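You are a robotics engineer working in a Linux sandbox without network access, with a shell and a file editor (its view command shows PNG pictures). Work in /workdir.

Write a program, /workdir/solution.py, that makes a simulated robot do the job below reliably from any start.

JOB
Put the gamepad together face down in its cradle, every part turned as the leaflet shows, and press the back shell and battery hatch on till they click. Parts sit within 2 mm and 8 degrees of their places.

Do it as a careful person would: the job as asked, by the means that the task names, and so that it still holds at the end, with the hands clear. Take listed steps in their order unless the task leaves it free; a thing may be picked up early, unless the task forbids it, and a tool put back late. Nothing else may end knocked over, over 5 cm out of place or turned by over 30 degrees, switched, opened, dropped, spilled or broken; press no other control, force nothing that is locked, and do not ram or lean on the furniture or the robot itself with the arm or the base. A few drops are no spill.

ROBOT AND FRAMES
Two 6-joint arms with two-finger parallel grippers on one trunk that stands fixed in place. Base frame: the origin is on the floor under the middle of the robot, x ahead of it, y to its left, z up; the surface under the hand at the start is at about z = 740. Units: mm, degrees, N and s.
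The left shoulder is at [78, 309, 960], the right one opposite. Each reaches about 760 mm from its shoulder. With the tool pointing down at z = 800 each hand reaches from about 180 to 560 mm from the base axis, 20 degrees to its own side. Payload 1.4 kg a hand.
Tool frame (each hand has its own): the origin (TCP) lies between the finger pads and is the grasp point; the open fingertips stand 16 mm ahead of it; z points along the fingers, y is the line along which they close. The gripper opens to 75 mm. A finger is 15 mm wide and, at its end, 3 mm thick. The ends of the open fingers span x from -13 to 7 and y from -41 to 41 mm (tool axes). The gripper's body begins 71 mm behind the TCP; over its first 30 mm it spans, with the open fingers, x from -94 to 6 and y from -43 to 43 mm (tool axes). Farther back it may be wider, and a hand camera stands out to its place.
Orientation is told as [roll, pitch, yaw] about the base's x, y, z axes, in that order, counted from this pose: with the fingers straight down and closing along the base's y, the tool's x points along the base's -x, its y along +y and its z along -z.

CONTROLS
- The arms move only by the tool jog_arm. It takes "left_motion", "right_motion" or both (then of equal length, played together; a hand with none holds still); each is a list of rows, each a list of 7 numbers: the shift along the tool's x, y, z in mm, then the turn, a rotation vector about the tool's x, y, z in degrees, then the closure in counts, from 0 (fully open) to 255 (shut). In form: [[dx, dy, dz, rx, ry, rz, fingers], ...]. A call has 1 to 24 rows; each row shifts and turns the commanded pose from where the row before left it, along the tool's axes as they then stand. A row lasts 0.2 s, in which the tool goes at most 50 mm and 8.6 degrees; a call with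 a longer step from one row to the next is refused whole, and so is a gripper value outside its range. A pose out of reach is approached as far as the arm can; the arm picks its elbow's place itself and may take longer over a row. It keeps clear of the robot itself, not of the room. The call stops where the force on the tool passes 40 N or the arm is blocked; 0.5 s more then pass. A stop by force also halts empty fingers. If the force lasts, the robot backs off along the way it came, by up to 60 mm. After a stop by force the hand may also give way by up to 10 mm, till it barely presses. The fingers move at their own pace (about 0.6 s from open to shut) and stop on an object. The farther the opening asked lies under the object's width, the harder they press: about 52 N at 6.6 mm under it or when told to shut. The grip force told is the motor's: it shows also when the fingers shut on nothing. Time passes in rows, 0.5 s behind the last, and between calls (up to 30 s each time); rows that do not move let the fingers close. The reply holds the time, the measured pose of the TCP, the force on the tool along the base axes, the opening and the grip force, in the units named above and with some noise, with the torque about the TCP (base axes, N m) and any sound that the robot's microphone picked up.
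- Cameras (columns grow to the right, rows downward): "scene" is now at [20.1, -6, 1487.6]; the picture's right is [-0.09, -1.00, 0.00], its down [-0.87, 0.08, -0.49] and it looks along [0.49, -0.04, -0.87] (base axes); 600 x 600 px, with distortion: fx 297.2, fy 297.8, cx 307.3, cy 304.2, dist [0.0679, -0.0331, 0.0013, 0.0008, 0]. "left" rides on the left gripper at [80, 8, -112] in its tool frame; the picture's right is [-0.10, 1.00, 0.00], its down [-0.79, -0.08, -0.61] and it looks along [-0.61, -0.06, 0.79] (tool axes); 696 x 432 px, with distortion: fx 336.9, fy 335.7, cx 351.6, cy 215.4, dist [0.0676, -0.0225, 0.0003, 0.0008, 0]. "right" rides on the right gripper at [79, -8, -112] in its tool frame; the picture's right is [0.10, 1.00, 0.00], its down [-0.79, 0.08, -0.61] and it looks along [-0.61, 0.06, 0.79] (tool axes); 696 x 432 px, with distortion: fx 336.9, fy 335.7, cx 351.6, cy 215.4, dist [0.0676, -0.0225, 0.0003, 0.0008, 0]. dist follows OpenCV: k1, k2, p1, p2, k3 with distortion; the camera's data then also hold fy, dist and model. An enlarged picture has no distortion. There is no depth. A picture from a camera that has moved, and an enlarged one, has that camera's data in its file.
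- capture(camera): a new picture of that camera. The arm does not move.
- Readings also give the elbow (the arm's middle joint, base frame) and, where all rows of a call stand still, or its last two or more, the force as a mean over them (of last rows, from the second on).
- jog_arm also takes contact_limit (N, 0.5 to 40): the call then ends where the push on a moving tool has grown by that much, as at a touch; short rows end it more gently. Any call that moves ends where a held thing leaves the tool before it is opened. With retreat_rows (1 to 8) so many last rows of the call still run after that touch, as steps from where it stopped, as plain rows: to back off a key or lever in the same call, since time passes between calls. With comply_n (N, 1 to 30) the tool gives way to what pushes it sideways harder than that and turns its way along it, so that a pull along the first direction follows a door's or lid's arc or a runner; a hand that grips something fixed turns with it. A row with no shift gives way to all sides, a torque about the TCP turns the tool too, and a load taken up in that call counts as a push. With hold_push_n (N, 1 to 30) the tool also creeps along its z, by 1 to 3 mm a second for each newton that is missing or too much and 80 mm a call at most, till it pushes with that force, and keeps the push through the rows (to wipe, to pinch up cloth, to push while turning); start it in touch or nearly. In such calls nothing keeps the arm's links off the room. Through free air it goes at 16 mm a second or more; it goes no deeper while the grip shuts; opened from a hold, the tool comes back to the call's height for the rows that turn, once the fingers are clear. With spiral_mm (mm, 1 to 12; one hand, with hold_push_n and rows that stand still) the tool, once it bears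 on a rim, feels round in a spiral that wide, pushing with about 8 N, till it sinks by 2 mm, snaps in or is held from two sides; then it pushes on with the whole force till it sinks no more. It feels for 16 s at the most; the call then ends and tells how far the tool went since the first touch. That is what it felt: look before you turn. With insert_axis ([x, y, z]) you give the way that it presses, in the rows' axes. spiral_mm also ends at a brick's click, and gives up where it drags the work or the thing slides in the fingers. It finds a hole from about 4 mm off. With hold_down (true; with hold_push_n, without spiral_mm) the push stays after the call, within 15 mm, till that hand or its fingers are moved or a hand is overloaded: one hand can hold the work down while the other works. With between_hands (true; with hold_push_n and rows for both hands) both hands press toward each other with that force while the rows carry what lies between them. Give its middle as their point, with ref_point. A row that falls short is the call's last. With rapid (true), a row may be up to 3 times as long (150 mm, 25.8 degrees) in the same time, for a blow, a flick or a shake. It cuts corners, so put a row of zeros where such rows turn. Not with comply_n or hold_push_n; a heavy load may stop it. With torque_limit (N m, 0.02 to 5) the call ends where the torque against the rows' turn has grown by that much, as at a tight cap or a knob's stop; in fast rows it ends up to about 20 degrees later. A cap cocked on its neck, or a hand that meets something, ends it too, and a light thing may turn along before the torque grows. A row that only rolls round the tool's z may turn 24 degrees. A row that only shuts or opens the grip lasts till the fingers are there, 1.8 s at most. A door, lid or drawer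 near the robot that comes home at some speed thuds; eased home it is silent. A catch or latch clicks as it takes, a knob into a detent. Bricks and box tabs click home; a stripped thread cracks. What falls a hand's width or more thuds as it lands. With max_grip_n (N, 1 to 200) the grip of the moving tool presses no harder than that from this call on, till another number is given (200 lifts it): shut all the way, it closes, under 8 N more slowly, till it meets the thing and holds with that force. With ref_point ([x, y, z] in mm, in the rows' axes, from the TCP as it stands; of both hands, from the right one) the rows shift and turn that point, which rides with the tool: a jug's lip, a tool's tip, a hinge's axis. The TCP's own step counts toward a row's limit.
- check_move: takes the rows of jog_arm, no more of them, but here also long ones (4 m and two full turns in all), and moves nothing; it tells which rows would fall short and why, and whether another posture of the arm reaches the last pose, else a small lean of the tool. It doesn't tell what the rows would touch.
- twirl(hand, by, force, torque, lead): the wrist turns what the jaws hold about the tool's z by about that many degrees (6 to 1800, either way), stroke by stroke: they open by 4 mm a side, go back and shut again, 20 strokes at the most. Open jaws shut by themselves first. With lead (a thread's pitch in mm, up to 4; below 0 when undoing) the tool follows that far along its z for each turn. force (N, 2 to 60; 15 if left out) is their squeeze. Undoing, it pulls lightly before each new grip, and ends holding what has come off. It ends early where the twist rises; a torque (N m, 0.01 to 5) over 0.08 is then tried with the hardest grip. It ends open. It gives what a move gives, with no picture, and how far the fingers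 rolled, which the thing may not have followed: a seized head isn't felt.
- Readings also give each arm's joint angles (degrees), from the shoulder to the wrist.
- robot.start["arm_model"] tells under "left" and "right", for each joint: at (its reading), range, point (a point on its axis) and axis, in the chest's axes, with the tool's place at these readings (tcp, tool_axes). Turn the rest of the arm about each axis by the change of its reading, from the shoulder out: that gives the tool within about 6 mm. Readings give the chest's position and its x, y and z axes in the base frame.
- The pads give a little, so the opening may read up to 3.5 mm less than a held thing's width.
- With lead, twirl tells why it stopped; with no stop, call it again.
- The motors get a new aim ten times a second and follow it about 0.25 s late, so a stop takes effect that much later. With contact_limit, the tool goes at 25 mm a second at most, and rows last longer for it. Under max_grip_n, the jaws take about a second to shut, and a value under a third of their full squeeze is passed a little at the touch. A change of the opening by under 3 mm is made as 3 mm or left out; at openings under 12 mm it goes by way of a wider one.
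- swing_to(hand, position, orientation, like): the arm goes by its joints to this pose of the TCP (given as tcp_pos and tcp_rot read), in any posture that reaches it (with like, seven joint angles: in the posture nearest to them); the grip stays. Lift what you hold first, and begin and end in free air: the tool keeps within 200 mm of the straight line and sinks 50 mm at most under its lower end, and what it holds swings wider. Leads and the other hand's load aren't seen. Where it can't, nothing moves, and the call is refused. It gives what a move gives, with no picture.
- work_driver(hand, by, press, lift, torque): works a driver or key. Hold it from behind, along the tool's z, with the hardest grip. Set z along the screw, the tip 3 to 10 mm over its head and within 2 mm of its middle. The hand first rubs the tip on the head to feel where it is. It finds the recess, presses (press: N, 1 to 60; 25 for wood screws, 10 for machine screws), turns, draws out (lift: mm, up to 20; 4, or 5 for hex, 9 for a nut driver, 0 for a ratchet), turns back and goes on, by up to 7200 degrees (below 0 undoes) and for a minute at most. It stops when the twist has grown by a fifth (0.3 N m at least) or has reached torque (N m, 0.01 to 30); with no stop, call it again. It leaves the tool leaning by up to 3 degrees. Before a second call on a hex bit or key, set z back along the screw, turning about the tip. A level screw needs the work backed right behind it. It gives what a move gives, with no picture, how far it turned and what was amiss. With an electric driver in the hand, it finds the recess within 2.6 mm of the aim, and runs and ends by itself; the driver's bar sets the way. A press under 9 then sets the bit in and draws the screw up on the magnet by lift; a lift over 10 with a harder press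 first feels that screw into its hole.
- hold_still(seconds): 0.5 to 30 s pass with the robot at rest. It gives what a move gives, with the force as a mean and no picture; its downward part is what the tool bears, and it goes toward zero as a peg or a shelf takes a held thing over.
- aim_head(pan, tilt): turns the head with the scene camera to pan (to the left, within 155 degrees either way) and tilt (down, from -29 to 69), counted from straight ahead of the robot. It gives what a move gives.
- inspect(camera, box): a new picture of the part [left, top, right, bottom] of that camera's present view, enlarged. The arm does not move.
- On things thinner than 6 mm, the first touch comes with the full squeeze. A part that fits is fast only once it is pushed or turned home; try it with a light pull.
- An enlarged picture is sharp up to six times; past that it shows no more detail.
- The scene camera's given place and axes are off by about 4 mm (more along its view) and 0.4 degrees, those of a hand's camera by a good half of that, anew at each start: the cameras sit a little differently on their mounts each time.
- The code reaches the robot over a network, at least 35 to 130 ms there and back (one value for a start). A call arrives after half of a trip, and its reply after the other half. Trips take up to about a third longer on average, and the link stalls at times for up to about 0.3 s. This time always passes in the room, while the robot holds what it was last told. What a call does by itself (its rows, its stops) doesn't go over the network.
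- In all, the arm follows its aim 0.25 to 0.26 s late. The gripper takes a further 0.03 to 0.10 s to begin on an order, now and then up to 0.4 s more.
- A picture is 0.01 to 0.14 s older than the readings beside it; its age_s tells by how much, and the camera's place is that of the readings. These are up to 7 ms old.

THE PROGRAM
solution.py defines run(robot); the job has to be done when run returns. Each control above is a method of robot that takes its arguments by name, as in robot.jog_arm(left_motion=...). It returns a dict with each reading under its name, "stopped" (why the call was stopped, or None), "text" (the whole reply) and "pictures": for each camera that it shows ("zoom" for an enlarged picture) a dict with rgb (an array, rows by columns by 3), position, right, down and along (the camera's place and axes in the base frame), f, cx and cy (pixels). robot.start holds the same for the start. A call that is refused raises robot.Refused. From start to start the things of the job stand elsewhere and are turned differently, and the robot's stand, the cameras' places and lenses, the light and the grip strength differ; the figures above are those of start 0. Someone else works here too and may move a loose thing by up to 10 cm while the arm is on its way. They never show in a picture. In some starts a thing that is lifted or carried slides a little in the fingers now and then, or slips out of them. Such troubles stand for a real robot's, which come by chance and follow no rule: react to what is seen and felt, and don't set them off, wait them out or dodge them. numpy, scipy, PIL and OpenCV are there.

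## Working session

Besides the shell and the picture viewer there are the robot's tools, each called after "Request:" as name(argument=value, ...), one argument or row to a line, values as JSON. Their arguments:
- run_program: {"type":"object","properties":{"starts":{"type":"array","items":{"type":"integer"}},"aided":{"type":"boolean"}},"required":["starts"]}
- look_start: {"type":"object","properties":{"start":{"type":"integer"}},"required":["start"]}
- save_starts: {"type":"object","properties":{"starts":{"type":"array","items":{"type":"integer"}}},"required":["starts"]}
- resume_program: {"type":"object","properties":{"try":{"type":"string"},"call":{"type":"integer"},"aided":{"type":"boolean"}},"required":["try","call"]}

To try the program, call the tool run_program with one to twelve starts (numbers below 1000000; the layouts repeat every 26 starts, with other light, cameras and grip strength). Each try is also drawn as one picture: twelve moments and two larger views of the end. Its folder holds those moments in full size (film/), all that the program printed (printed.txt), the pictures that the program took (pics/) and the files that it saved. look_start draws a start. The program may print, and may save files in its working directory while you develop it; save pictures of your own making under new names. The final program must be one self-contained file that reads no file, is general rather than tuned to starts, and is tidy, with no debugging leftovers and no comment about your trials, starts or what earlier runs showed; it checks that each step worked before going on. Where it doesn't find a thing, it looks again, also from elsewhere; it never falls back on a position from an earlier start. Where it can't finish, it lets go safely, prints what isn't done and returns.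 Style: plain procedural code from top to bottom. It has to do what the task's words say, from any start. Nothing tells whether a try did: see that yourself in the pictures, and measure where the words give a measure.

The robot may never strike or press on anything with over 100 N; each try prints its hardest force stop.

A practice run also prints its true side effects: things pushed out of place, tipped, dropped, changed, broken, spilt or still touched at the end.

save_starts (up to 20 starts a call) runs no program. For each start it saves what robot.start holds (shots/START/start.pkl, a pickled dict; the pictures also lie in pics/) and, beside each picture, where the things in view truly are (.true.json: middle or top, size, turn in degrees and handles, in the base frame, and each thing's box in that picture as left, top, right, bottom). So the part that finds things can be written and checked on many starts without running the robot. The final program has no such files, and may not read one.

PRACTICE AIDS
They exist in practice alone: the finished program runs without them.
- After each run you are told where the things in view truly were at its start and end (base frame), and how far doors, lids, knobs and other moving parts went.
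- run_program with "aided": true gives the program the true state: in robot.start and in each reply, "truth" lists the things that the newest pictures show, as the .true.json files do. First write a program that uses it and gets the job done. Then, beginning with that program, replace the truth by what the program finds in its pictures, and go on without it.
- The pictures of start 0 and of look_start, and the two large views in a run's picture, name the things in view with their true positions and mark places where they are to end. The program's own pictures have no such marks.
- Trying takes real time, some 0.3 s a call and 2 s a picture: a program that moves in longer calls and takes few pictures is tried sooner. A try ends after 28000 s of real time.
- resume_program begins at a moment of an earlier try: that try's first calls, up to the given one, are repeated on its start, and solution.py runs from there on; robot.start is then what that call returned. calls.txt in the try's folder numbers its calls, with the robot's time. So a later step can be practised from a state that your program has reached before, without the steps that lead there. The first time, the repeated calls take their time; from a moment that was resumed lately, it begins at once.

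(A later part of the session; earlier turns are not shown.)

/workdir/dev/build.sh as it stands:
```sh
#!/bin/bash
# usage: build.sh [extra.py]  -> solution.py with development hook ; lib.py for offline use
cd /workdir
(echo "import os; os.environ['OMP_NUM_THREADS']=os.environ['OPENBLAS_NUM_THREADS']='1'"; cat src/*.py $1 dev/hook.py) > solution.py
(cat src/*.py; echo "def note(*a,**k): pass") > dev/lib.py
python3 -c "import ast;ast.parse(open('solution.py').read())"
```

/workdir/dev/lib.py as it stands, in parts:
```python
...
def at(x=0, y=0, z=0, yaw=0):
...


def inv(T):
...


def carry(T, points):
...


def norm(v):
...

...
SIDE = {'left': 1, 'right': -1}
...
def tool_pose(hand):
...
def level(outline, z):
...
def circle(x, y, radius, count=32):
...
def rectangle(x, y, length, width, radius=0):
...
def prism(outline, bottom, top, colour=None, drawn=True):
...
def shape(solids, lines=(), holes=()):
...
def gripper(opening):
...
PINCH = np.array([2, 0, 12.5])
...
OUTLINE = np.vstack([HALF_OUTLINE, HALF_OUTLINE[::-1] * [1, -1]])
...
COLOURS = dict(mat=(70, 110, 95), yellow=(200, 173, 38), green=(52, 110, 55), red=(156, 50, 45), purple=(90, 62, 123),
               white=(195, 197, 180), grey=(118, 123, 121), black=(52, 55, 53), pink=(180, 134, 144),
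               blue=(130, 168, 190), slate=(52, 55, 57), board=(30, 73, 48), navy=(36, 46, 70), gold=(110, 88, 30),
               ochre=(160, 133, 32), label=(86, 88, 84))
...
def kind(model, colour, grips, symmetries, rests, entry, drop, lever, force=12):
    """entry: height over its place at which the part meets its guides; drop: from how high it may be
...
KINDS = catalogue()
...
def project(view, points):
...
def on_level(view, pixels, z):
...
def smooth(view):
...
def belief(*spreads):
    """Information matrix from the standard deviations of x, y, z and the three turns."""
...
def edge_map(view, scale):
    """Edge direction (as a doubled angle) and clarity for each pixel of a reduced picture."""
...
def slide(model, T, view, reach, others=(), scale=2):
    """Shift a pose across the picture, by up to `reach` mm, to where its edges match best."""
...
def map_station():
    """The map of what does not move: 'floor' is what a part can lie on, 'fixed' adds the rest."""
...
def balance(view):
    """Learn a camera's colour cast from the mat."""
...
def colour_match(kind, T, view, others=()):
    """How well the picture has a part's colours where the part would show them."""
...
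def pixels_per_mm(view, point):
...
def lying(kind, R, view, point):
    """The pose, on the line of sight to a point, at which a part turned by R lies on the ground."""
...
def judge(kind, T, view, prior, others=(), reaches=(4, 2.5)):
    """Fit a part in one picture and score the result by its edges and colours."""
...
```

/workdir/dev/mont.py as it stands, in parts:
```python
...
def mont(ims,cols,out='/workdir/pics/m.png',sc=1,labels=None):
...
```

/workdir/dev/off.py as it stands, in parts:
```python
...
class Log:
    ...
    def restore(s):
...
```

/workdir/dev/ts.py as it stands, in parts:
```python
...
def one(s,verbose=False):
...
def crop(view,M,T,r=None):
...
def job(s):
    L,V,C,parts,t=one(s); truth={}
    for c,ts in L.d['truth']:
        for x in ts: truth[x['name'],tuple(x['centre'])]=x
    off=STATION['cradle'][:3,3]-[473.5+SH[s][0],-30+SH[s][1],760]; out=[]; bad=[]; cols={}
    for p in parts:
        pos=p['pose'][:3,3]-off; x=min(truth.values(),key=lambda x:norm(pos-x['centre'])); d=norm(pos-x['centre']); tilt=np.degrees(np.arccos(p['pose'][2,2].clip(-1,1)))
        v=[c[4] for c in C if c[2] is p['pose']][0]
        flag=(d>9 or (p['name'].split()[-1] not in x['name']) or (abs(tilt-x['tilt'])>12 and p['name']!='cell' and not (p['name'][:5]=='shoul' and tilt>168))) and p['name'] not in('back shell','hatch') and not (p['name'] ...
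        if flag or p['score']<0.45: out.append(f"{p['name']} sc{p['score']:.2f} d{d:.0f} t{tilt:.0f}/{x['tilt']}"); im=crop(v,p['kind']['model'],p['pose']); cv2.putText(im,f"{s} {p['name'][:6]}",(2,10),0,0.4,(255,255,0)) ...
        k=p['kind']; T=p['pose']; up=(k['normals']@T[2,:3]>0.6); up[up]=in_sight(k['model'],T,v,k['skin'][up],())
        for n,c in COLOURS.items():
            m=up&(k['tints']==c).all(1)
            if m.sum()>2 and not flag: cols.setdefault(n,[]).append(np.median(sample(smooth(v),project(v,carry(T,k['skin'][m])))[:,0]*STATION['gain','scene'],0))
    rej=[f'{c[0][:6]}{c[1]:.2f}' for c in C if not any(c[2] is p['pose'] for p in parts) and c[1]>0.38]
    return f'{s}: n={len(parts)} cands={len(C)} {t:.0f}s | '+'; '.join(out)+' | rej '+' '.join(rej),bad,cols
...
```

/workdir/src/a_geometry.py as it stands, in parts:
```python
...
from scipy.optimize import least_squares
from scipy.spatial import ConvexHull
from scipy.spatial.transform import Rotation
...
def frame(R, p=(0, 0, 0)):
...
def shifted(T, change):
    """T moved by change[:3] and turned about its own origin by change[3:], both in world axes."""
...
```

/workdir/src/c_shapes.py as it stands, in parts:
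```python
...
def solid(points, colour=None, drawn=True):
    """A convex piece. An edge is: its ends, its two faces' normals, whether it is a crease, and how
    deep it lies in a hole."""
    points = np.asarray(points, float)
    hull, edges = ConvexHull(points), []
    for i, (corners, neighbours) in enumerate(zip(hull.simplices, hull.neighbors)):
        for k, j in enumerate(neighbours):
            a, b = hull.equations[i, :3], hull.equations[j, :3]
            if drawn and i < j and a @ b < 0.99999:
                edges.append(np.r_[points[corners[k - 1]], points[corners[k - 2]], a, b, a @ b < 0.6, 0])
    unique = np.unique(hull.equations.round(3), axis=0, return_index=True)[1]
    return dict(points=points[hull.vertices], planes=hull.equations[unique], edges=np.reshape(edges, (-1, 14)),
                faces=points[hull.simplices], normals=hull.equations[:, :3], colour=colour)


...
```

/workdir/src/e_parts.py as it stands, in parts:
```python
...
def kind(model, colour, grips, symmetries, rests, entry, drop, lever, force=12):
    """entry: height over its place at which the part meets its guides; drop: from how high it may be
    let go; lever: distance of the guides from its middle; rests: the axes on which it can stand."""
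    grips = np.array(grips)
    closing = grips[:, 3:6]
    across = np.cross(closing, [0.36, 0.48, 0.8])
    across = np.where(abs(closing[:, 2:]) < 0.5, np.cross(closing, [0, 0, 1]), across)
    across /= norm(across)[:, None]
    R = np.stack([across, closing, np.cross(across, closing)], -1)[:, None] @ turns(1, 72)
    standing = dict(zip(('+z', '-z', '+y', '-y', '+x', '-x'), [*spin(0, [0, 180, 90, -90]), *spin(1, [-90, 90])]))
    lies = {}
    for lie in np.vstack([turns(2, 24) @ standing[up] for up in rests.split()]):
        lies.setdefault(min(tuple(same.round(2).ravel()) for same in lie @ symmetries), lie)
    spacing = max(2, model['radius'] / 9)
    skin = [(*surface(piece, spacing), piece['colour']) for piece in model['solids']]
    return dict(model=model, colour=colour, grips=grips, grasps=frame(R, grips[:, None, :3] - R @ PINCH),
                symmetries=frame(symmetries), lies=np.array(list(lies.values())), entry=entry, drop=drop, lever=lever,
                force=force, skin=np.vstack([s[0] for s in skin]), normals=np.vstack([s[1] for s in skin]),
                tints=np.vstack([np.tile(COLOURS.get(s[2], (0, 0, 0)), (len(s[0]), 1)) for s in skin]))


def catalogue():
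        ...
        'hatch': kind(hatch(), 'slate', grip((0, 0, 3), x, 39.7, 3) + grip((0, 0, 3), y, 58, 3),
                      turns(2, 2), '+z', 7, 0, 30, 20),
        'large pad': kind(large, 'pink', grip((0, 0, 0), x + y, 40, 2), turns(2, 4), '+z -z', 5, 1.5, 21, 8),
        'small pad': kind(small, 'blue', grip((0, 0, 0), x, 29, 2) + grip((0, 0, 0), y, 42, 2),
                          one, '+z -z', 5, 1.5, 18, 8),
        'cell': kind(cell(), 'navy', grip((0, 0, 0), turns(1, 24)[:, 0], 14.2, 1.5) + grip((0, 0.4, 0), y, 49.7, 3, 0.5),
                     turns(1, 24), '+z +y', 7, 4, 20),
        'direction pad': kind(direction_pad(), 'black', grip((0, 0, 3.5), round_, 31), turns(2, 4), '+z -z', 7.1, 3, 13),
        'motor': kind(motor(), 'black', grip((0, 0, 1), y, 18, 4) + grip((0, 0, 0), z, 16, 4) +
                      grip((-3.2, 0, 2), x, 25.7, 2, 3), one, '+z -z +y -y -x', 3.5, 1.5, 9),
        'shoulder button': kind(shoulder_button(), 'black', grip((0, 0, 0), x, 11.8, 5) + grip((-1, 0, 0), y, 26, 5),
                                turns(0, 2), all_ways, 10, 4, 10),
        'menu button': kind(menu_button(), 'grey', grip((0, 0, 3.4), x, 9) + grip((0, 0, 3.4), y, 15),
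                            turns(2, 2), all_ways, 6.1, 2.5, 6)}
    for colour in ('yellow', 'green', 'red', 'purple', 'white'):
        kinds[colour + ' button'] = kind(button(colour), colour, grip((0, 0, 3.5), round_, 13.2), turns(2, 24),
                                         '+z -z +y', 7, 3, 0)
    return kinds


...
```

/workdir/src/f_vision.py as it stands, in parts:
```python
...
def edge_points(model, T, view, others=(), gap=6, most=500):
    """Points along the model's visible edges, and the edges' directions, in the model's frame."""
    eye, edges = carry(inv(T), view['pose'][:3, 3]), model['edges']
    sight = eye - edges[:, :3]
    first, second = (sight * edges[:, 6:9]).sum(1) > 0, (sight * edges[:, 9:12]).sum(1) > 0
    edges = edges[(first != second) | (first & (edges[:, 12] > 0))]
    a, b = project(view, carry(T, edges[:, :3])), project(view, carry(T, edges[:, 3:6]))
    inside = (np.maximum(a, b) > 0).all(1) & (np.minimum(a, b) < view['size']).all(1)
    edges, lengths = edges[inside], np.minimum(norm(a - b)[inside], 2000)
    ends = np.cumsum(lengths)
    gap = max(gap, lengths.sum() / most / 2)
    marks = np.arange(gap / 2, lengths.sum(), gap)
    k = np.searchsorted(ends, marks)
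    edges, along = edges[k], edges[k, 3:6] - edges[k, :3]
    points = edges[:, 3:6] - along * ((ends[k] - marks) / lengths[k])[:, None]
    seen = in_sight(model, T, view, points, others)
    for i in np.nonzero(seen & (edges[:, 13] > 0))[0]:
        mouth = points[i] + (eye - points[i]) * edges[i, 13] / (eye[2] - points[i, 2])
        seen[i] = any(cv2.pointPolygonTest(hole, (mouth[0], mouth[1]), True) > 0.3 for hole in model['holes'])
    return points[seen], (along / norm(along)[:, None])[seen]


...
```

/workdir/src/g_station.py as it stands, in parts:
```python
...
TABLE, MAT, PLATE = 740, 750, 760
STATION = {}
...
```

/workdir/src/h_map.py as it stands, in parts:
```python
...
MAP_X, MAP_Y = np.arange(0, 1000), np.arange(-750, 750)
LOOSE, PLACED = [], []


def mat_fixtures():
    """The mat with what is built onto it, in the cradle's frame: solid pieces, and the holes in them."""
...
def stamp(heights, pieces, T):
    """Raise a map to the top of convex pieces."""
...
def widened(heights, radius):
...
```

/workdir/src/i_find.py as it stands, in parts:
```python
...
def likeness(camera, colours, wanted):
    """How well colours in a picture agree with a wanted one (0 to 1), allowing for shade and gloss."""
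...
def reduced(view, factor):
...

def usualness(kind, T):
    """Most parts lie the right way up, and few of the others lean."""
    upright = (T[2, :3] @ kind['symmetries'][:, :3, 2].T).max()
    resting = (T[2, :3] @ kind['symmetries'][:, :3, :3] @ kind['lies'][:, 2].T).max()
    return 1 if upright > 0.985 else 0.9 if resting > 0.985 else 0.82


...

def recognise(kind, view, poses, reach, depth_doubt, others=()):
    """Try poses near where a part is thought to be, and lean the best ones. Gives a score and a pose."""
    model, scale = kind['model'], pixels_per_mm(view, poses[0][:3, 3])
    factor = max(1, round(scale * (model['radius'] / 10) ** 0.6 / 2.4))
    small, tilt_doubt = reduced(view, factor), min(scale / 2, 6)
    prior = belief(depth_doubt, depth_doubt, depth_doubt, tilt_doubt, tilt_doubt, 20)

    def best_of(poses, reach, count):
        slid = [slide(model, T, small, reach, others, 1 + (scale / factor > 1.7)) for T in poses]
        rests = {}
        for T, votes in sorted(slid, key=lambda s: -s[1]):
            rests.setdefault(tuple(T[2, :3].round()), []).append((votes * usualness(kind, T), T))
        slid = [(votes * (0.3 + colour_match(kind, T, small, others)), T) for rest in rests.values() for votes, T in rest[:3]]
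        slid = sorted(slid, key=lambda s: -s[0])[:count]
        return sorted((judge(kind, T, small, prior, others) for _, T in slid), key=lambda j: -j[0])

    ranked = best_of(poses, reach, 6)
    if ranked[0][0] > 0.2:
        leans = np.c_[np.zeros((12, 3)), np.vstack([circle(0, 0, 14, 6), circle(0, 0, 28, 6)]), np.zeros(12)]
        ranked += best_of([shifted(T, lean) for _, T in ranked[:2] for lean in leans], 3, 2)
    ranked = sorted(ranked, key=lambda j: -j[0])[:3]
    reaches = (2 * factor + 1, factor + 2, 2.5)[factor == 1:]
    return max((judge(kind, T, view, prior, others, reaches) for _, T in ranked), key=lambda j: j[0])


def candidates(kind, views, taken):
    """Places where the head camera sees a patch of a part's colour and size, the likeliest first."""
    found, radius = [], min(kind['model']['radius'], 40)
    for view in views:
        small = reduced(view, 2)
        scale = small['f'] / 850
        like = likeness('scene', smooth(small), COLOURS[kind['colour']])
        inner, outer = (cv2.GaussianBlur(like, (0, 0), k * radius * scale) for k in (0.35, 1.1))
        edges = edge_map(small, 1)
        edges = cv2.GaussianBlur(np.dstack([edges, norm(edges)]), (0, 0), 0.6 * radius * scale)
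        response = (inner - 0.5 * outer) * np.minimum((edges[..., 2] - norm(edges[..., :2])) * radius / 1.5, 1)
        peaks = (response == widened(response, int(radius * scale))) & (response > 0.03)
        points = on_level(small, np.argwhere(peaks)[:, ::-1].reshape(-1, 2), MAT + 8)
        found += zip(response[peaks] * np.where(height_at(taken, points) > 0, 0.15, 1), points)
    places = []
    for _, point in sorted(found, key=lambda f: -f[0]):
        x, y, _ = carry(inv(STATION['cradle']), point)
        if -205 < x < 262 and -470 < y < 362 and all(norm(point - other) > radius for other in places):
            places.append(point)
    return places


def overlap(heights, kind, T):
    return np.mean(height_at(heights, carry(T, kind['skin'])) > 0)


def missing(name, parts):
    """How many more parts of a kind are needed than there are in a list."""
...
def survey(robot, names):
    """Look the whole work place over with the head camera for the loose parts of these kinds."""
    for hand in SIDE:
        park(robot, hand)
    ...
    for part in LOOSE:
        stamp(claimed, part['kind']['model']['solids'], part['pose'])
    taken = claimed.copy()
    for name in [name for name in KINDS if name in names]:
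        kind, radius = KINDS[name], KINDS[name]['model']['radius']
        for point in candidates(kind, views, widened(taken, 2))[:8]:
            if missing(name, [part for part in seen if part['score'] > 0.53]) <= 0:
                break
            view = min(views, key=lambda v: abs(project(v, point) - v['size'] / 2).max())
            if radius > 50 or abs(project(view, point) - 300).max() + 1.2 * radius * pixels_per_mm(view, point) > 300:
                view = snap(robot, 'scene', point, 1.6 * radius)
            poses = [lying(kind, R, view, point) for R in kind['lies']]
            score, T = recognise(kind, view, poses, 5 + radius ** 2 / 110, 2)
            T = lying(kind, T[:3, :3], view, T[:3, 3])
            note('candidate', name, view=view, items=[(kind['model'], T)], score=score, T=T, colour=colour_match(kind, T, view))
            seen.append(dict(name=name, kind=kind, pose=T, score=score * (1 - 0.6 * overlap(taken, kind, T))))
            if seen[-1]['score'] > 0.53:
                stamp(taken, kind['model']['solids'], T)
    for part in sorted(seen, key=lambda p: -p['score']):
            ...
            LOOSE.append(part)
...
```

View /workdir/pics/m.png

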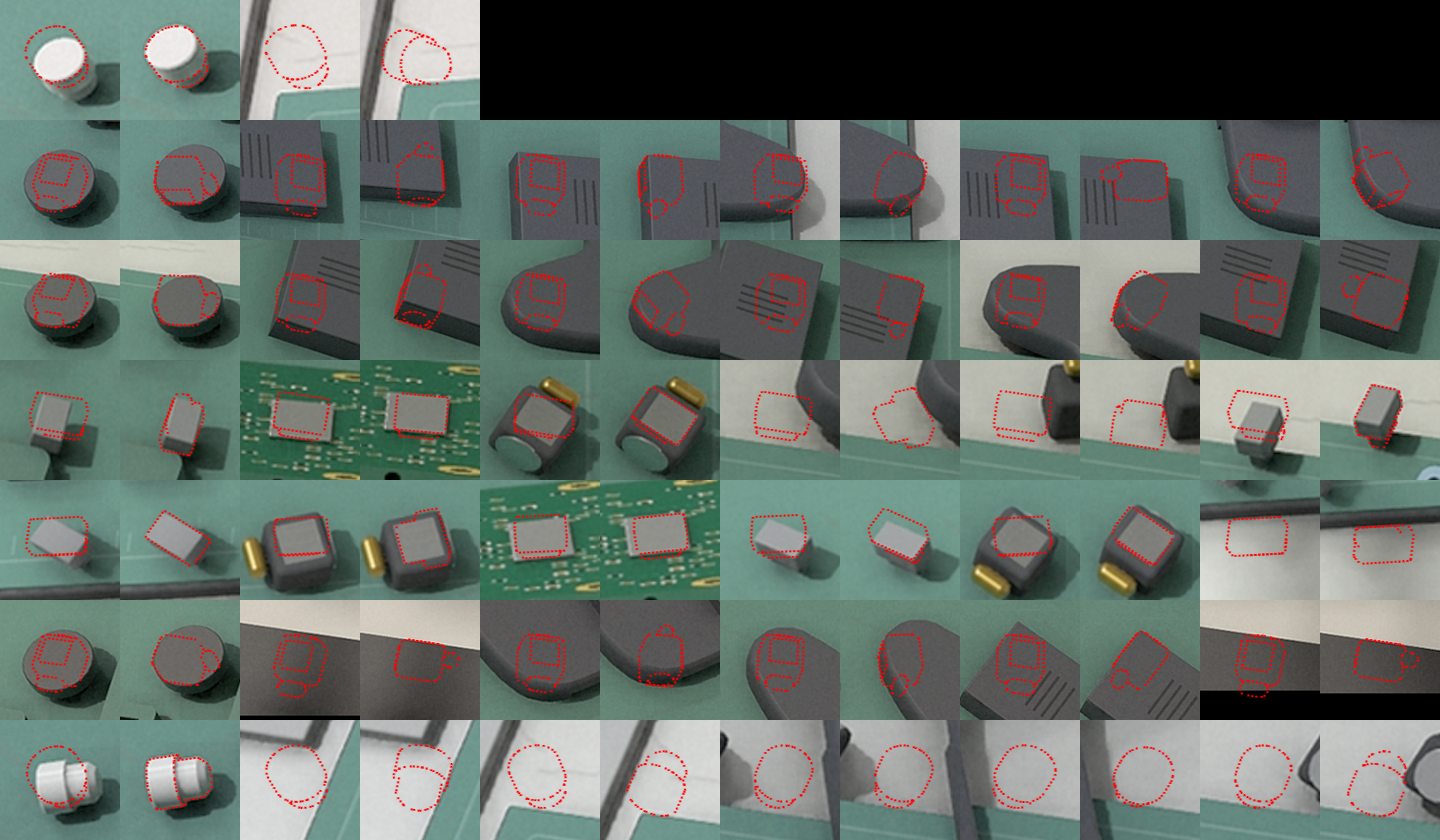

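```bash
cd /workdir && python3 - <<'E'
p='src/i_find.py'; s=open(p).read()
a=s.index("def candidates("); b=s.index("def overlap(")
s=s[:a]+'''def silhouettes(view, bodies):
    mask = np.zeros(view['rgb'].shape[:2], np.uint8)
    for model, T in bodies:
        for piece in model['solids']:
            corners = np.int32(project(view, carry(T, piece['points'])).clip(-3000, 3000))
            cv2.fillConvexPoly(mask, cv2.convexHull(corners), 1)
    return mask


def candidates(kind, views, known):
    """Places where the head camera sees a new patch of a part's colour and size, the likeliest first."""
    found, radius = [], min(kind['model']['radius'], 40)
    for view in views:
        small = reduced(view, 2)
        scale, new = small['f'] / 850, 1 - widened(silhouettes(small, known), 2)
        like = likeness('scene', smooth(small), COLOURS[kind['colour']]) * new
        inner, outer = (cv2.GaussianBlur(like, (0, 0), k * radius * scale) for k in (0.35, 1.1))
        edges = edge_map(small, 1) * new[..., None]
        edges = cv2.GaussianBlur(np.dstack([edges, norm(edges)]), (0, 0), 0.6 * radius * scale)
        response = (inner - 0.5 * outer) * np.minimum((edges[..., 2] - norm(edges[..., :2])) * radius / 1.5, 1)
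        peaks = (response == widened(response, int(radius * scale))) & (response > 0.01)
        found += zip(response[peaks], on_level(small, np.argwhere(peaks)[:, ::-1].reshape(-1, 2), MAT + 10))
    places = []
    for _, point in sorted(found, key=lambda f: -f[0]):
        x, y, _ = carry(inv(STATION['cradle']), point)
        if -205 < x < 262 and -440 < y < 345 and all(norm(point - other) > radius for other in places):
            places.append(point)
    return places


'''+s[b:]
s=s.replace("""    taken = claimed.copy()
""","""    known = [(part['kind']['model'], part['pose']) for part in LOOSE] + [(CRADLE, STATION['cradle']), (TRUNK, at())]
    known += [(gripper(75), tool_pose(hand)) for hand in SIDE]
""")
s=s.replace("candidates(kind, views, widened(taken, 2))[:8]","candidates(kind, views, known)[:8]")
s=s.replace("score=score * (1 - 0.6 * overlap(taken, kind, T))))","score=score))")
s=s.replace("""            if seen[-1]['score'] > 0.53:
                stamp(taken, kind['model']['solids'], T)""","""            if score > 0.56:
                known.append((kind['model'], T))""").replace("> 0.53]","> 0.56]").replace("5 + radius ** 2 / 110, 2","min(radius * 0.7, 14) + radius ** 2 / 130, 2")
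open(p,'w').write(s)
p='src/h_map.py'; s=open(p).read()
s=s.replace("LOOSE, PLACED = [], []\n","""LOOSE, PLACED = [], []
CRADLE = shape([prism(OUTLINE, -3, 12)])
TRUNK = shape([prism(rectangle(100, 0, 130, 900), 880, 902)])
""")
open(p,'w').write(s)
E
dev/build.sh && cd dev && time python3 ts.py 0,2,3,4,5,6,7,8,9,10,11,12
```

```text
0: n=20 cands=33 7s | menu button sc0.49 d7 t179/0 | rej menu b0.40 menu b0.41
2: n=20 cands=46 8s | menu button sc0.48 d10 t92/0 | rej back s0.39 motor0.47 motor0.40 should0.45 should0.43 menu b0.40 menu b0.42 menu b0.41 menu b0.39
3: n=20 cands=29 8s |  | rej motor0.41
4: n=20 cands=27 6s | menu button sc0.40 d11 t90/0 | rej back s0.56 menu b0.39
5: n=20 cands=56 10s | menu button sc0.57 d2 t1/90; green button sc0.36 d5 t180/0; motor sc0.36 d10 t91/0; white button sc0.31 d150 t90/0 | rej back s0.42 motor0.38 motor0.40 menu b0.52 menu b0.53 menu b0.42
6: n=20 cands=54 9s | cell sc0.70 d109 t13/0; menu button sc0.45 d1 t14/0; menu button sc0.42 d4 t180/0; green button sc0.37 d4 t179/0 | rej should0.45 should0.38 should0.40 should0.47 should0.41
7: n=20 cands=29 6s |  | rej 
8: n=20 cands=55 10s | menu button sc0.45 d18 t0/29; motor sc0.34 d159 t97/0 | rej motor0.38
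9: n=20 cands=66 11s | cell sc0.69 d76 t28/0; menu button sc0.56 d5 t1/0; motor sc0.36 d73 t90/90; green button sc0.34 d4 t167/0; purple button sc0.34 d6 t180/0 | rej back s0.41 should0.43 should0.49 should0.41 menu b0.45 menu b0.46
10: n=20 cands=39 8s | menu button sc0.46 d3 t14/0; white button sc0.43 d109 t90/1 | rej motor0.48 motor0.40 menu b0.46 menu b0.41 menu b0.42 white 0.41
11: n=20 cands=44 9s | cell sc0.78 d79 t14/0; menu button sc0.57 d4 t0/0; white button sc0.46 d10 t180/0 | rej motor0.39 should0.41 should0.47 should0.46
12: n=20 cands=40 7s | green button sc0.36 d5 t179/0; purple button sc0.32 d2 t76/0 | rej 
real	0m53.027s
user	1m41.689s
sys	0m0.439s
```

View /workdir/pics/m.png

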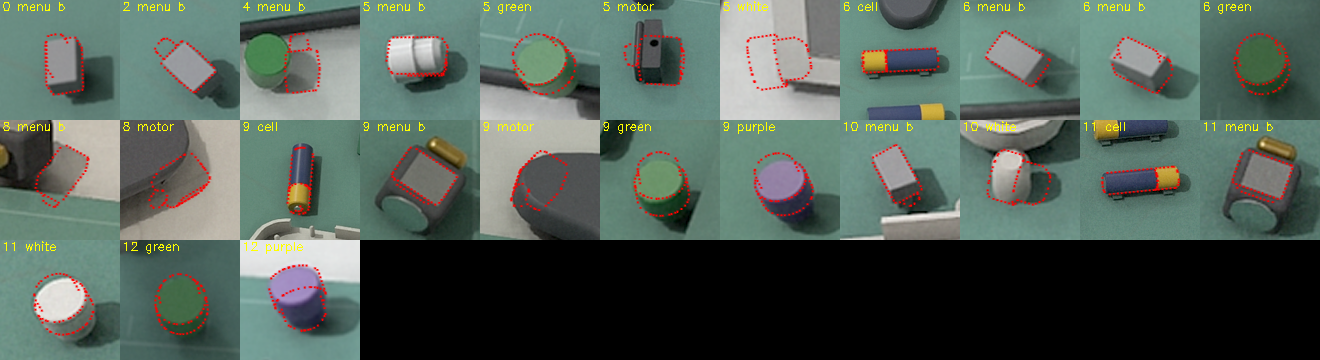

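```bash
cd /workdir/dev && cat > t24.py <<'E'
from ts import *
ims=[]
for s,name in ((9,'purple button'),(11,'white button'),(12,'green button')):
    L=Log(f'014_start{s}'); L.restore(); STATION['shell']=STATION['cradle']; balance(L[0]); map_station(); V=[L[i] for i in range(2,10)]
    kind=KINDS[name]; p=candidates(kind,V,[(CRADLE,STATION['cradle'])])[0]
    v=min(V, key=lambda v: abs(project(v, p) - v['size'] / 2).max()); print(pixels_per_mm(v,p),project(v,p))
    for R in kind['lies'][:2]:
        T=lying(kind,R,v,p); ims.append(crop(v,kind['model'],T))
        for sc in (1,2):
            T1,vt=slide(kind['model'],T,v,7,(),sc); a,T2=judge(kind,T1,v,belief(2,2,2,1,1,20)); print(sc,vt,a,colour_match(kind,T2,v)); ims+=[crop(v,kind['model'],T1),crop(v,kind['model'],T2)]
mont(ims,10)
E
python3 t24.py
```

```text
2.0498716554586114 [[262.5 170.5]]
1 0.4464091 0.48674224698007806 0.45630159868165554
2 0.47358263 0.1713924439723786 0.1325327220634629
1 0.41852033 0.3294237249962064 0.36838155500128583
2 0.40850326 0.32303136429059215 0.36050422566561713
1.9659503137620922 [[186.5 476.5]]
1 0.51716626 0.6731089390176066 0.8646776058422198
2 0.49547502 0.31609267726180185 0.44399072062968853
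1 0.4674098 0.4556216622107699 0.7261600604236346
2 0.5326471 0.4461001606208643 0.7212619391294794
2.173946800488952 [[292.5 342.5]]
1 0.3339277 0.3486832514961929 0.5250275220153057
2 0.3399825 0.3487577809601623 0.5242986870511321
1 0.35174602 0.36115893951239364 0.6257464975772054
2 0.3618695 0.36585435825703677 0.6257126377657632
```

View /workdir/pics/m.png

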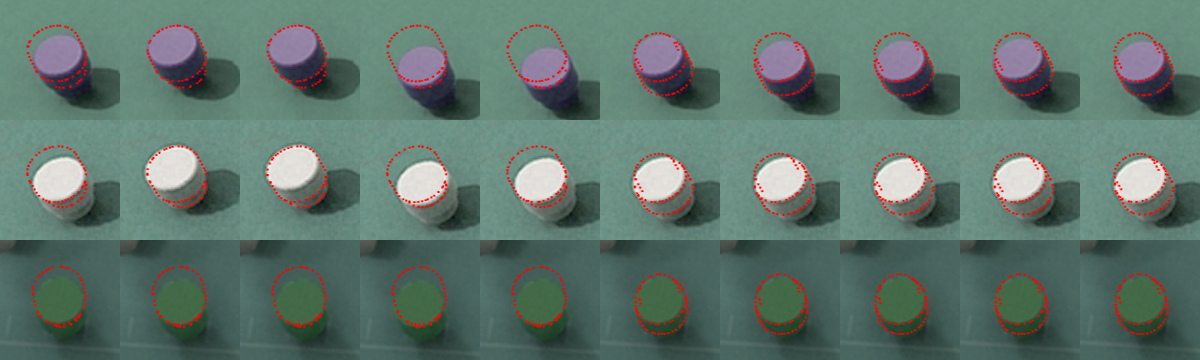

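```bash
cd /workdir && python3 - <<'E'
p='src/c_shapes.py'; s=open(p).read()
s=s.replace('''    """A convex piece. An edge is: its ends, its two faces' normals, whether it is a crease, and how
    deep it lies in a hole."""''','''    """A convex piece. An edge is: its ends, its two faces' normals, whether it is a crease (0.5 for
    a bevel, which looks like one from afar), and how deep it lies in a hole."""''')
s=s.replace('''                edges.append(np.r_[points[corners[k - 1]], points[corners[k - 2]], a, b, a @ b < 0.6, 0])
''','''                ends = points[[corners[k - 1], corners[k - 2]]]
                near = hull.equations[(hull.equations[:, :3] @ ends.T + hull.equations[:, 3:]).min(1) > -0.65, :3]
                across = near[abs(near @ (ends[1] - ends[0])) < 0.05 * norm(ends[1] - ends[0])]
                edges.append(np.r_[ends.ravel(), a, b, max(a @ b < 0.6, 0.5 * ((across @ across.T).min() < 0.3)), 0])
''')
open(p,'w').write(s)
p='src/f_vision.py'; s=open(p).read()
s=s.replace("edges = edges[(first != second) | (first & (edges[:, 12] > 0))]","edges = edges[(first != second) | (first & (edges[:, 12] > 0.7 * (view['f'] > 5 * norm(eye))))]")
open(p,'w').write(s)
E
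dev/build.sh && cd dev && time python3 ts.py 0,2,3,4,5,6,7,8,9,10,11,12
```

```text
0: n=20 cands=36 8s |  | rej should0.43 menu b0.40
2: n=20 cands=33 7s | cell sc0.67 d107 t14/0 | rej back s0.39 motor0.47 motor0.40 should0.41
3: n=20 cands=29 8s |  | rej motor0.41 should0.38
4: n=20 cands=32 7s |  | rej back s0.56 should0.40
5: n=20 cands=46 10s | motor sc0.36 d10 t91/0 | rej back s0.42 motor0.38 motor0.40
6: n=20 cands=41 8s | cell sc0.68 d109 t14/0; hatch sc0.44 d140 t3/0 | rej should0.38 should0.39
7: n=20 cands=46 8s | green button sc0.37 d3 t87/90 | rej 
8: n=20 cands=49 10s | cell sc0.71 d90 t14/0; motor sc0.34 d159 t97/0 | rej motor0.38
9: n=20 cands=66 12s | menu button sc0.55 d2 t1/18; motor sc0.36 d73 t90/90 | rej back s0.41 should0.43 menu b0.47
10: n=20 cands=26 7s | cell sc0.71 d41 t14/1 | rej motor0.48 motor0.40
11: n=20 cands=39 9s | cell sc0.78 d79 t13/0; hatch sc0.44 d192 t13/0 | rej motor0.39 should0.39 should0.43 menu b0.50
12: n=20 cands=40 7s | cell sc0.67 d119 t13/0 | rej 
real	0m54.265s
user	1m44.534s
sys	0m0.435s
```

View /workdir/pics/m.png

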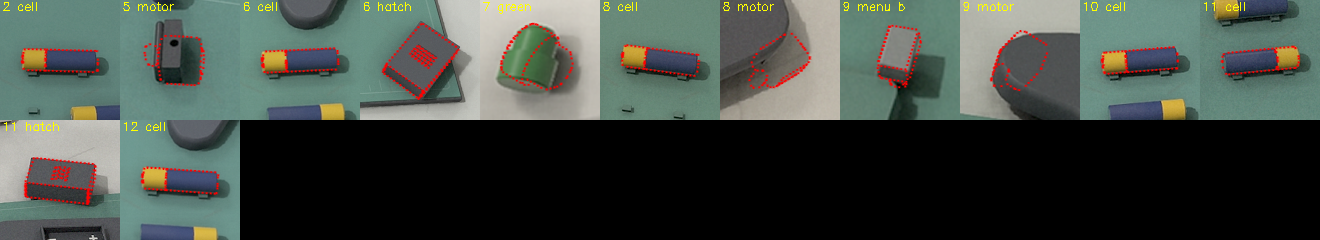

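```bash
cd /workdir && python3 - <<'E'
p='src/i_find.py'; s=open(p).read()
a=s.index("def recognise("); b=s.index("def silhouettes(")
s=s[:a]+'''def recognise(kind, view, poses, reach, doubt, others=()):
    """Try poses up to `reach` mm from where a part is thought to be, and lean the best ones. Gives a
    score and a pose."""
    model, scale = kind['model'], pixels_per_mm(view, poses[0][:3, 3])
    factor = max(1, round(scale * (model['radius'] / 10) ** 0.6 / 2.4))
    small, tilt_doubt = reduced(view, factor), min(scale / 2, 6)
    prior = belief(doubt, doubt, doubt, tilt_doubt, tilt_doubt, 20)

    def best_of(poses, reach, count):
        rests = {}
        for start in poses:
            T, votes = slide(model, start, small, reach, others, 1 + (scale / factor > 1.7))
            sight = T[:3, 3] - view['pose'][:3, 3]
            T = at(*sight * (start[2, 3] - T[2, 3]) / min(sight[2], -0.3 * norm(sight))) @ T
            rests.setdefault(tuple(T[2, :3].round()), []).append((votes * usualness(kind, T), T))
        slid = [(votes * (0.3 + colour_match(kind, T, small, others)), T)
                for rest in rests.values() for votes, T in ranked(rest)[:3]]
        return ranked(judge(kind, T, small, prior, others) for _, T in ranked(slid)[:count])

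    results = best_of(poses, reach, 6)
    if results[0][0] > 0.2:
        leans = np.vstack([level(circle(0, 0, 14, 6), 0), level(circle(0, 0, 28, 6), 0), [(0, 0, 6), (0, 0, -6)]])
        results += best_of([shifted(T, np.r_[0, 0, 0, lean]) for _, T in results[:2] for lean in leans], 3, 3)
    reaches = (2 * factor + 1, factor + 2, 2.5)[factor == 1:]
    return ranked(judge(kind, T, view, prior, others, reaches) for _, T in ranked(results)[:3])[0]


'''+s[b:]
s=s.replace('''def usualness(''','''def ranked(pairs):
    return sorted(pairs, key=lambda pair: -pair[0])


def usualness(''')
s=s.replace("for _, point in sorted(found, key=lambda f: -f[0]):","for _, point in ranked(found):")
s=s.replace("""        kind, radius = KINDS[name], KINDS[name]['model']['radius']
        for point in candidates(kind, views, known)[:8]:
            if missing(name, [part for part in seen if part['score'] > 0.56]) <= 0:
                break
""","""        kind, radius = KINDS[name], KINDS[name]['model']['radius']
        sure = 0.56 if radius < 30 else 0.43
        places = [point for point in candidates(kind, views, known)
                  if not any(name == other and norm((point - place)[:2]) < 9 for other, place in MISTAKEN)]
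        for point in places[:8]:
            if missing(name, LOOSE + [part for part in seen if part['score'] > sure]) <= 0:
                break
""")
s=s.replace("""            seen.append(dict(name=name, kind=kind, pose=T, score=score))
            if score > 0.56:
                known.append((kind['model'], T))""","""            if not any(part['score'] > score and norm(T[:3, 3] - part['pose'][:3, 3]) < radius / 2 for part in seen):
                seen = [part for part in seen if part['name'] != name or norm(T[:3, 3] - part['pose'][:3, 3]) > radius / 2]
                seen.append(dict(name=name, kind=kind, pose=T, score=score))
        known += [(kind['model'], part['pose']) for part in seen if part['name'] == name and part['score'] > sure]""")
open(p,'w').write(s)
p='src/h_map.py'; s=open(p).read()
s=s.replace("LOOSE, PLACED = [], []","LOOSE, PLACED, MISTAKEN = [], [], []")
open(p,'w').write(s)
p='src/e_parts.py'; s=open(p).read()
a=s.index("        'motor': kind("); b=s.index("        'shoulder button': kind("); c=s.index("        'menu button': kind(")
s=s[:a]+s[b:c]+s[a:b]+s[c:]
s=s.replace("""    return dict(model=model, colour=colour, grips=grips, grasps=frame(R, grips[:, None, :3] - R @ PINCH),
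""","""    grasps = frame(R, grips[:, None, :3] - R @ PINCH).reshape(-1, 4, 4)
    weights = np.array([10, 10, 10, 1])
    tree = cKDTree((grasps * weights).reshape(-1, 16))
    twins = np.array([tree.query((S @ grasps * weights).reshape(-1, 16))[1] for S in frame(symmetries)])
    width, slack, cost = np.repeat(grips[:, 6:], 72, axis=0).T
    return dict(model=model, colour=colour, grasps=grasps, twins=twins, width=width, slack=slack, cost=cost,
""")
open(p,'w').write(s)
p='src/a_geometry.py'; s=open(p).read()
s=s.replace("import ConvexHull","import ConvexHull, cKDTree")
open(p,'w').write(s)
p='dev/ts.py'; s=open(p).read()
s=s.replace("d>30 and abs(p['pose'][2,1])<0.1)","d>30 and abs(p['pose'][2,1])<0.3)")
s=s.replace("    L,V,C,parts,t=one(s); truth={}","    L,V,C,parts,t=one(s); truth={}; pickle.dump([(p['name'],p['pose'],p['score']) for p in parts],open(f'/tmp/survey{s}.pkl','wb'))")
open(p,'w').write(s)
E
dev/build.sh && cd dev && time python3 ts.py 0,2,3,4,5,6,7,8,9,10,11,12
```

```text
0: n=20 cands=25 6s |  | rej should0.40 menu b0.41
2: n=20 cands=22 5s |  | rej 
3: n=20 cands=30 8s |  | rej should0.39 should0.38
4: n=20 cands=23 6s |  | rej should0.40 should0.41
5: n=20 cands=37 8s | motor sc0.44 d18 t63/41 | rej should0.43
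6: n=20 cands=31 7s |  | rej should0.43
7: n=20 cands=37 7s | green button sc0.37 d3 t90/90 | rej should0.41
8: n=20 cands=41 8s |  | rej should0.40
9: n=20 cands=53 10s | menu button sc0.55 d2 t1/18 | rej menu b0.47
10: n=20 cands=27 7s |  | rej should0.44 motor0.38 motor0.39
11: n=20 cands=40 9s | hatch sc0.42 d191 t2/0 | rej should0.47 should0.39 should0.40 motor0.38 menu b0.51
12: n=20 cands=42 7s |  | rej should0.39
real	0m46.453s
user	1m29.308s
sys	0m0.558s
```

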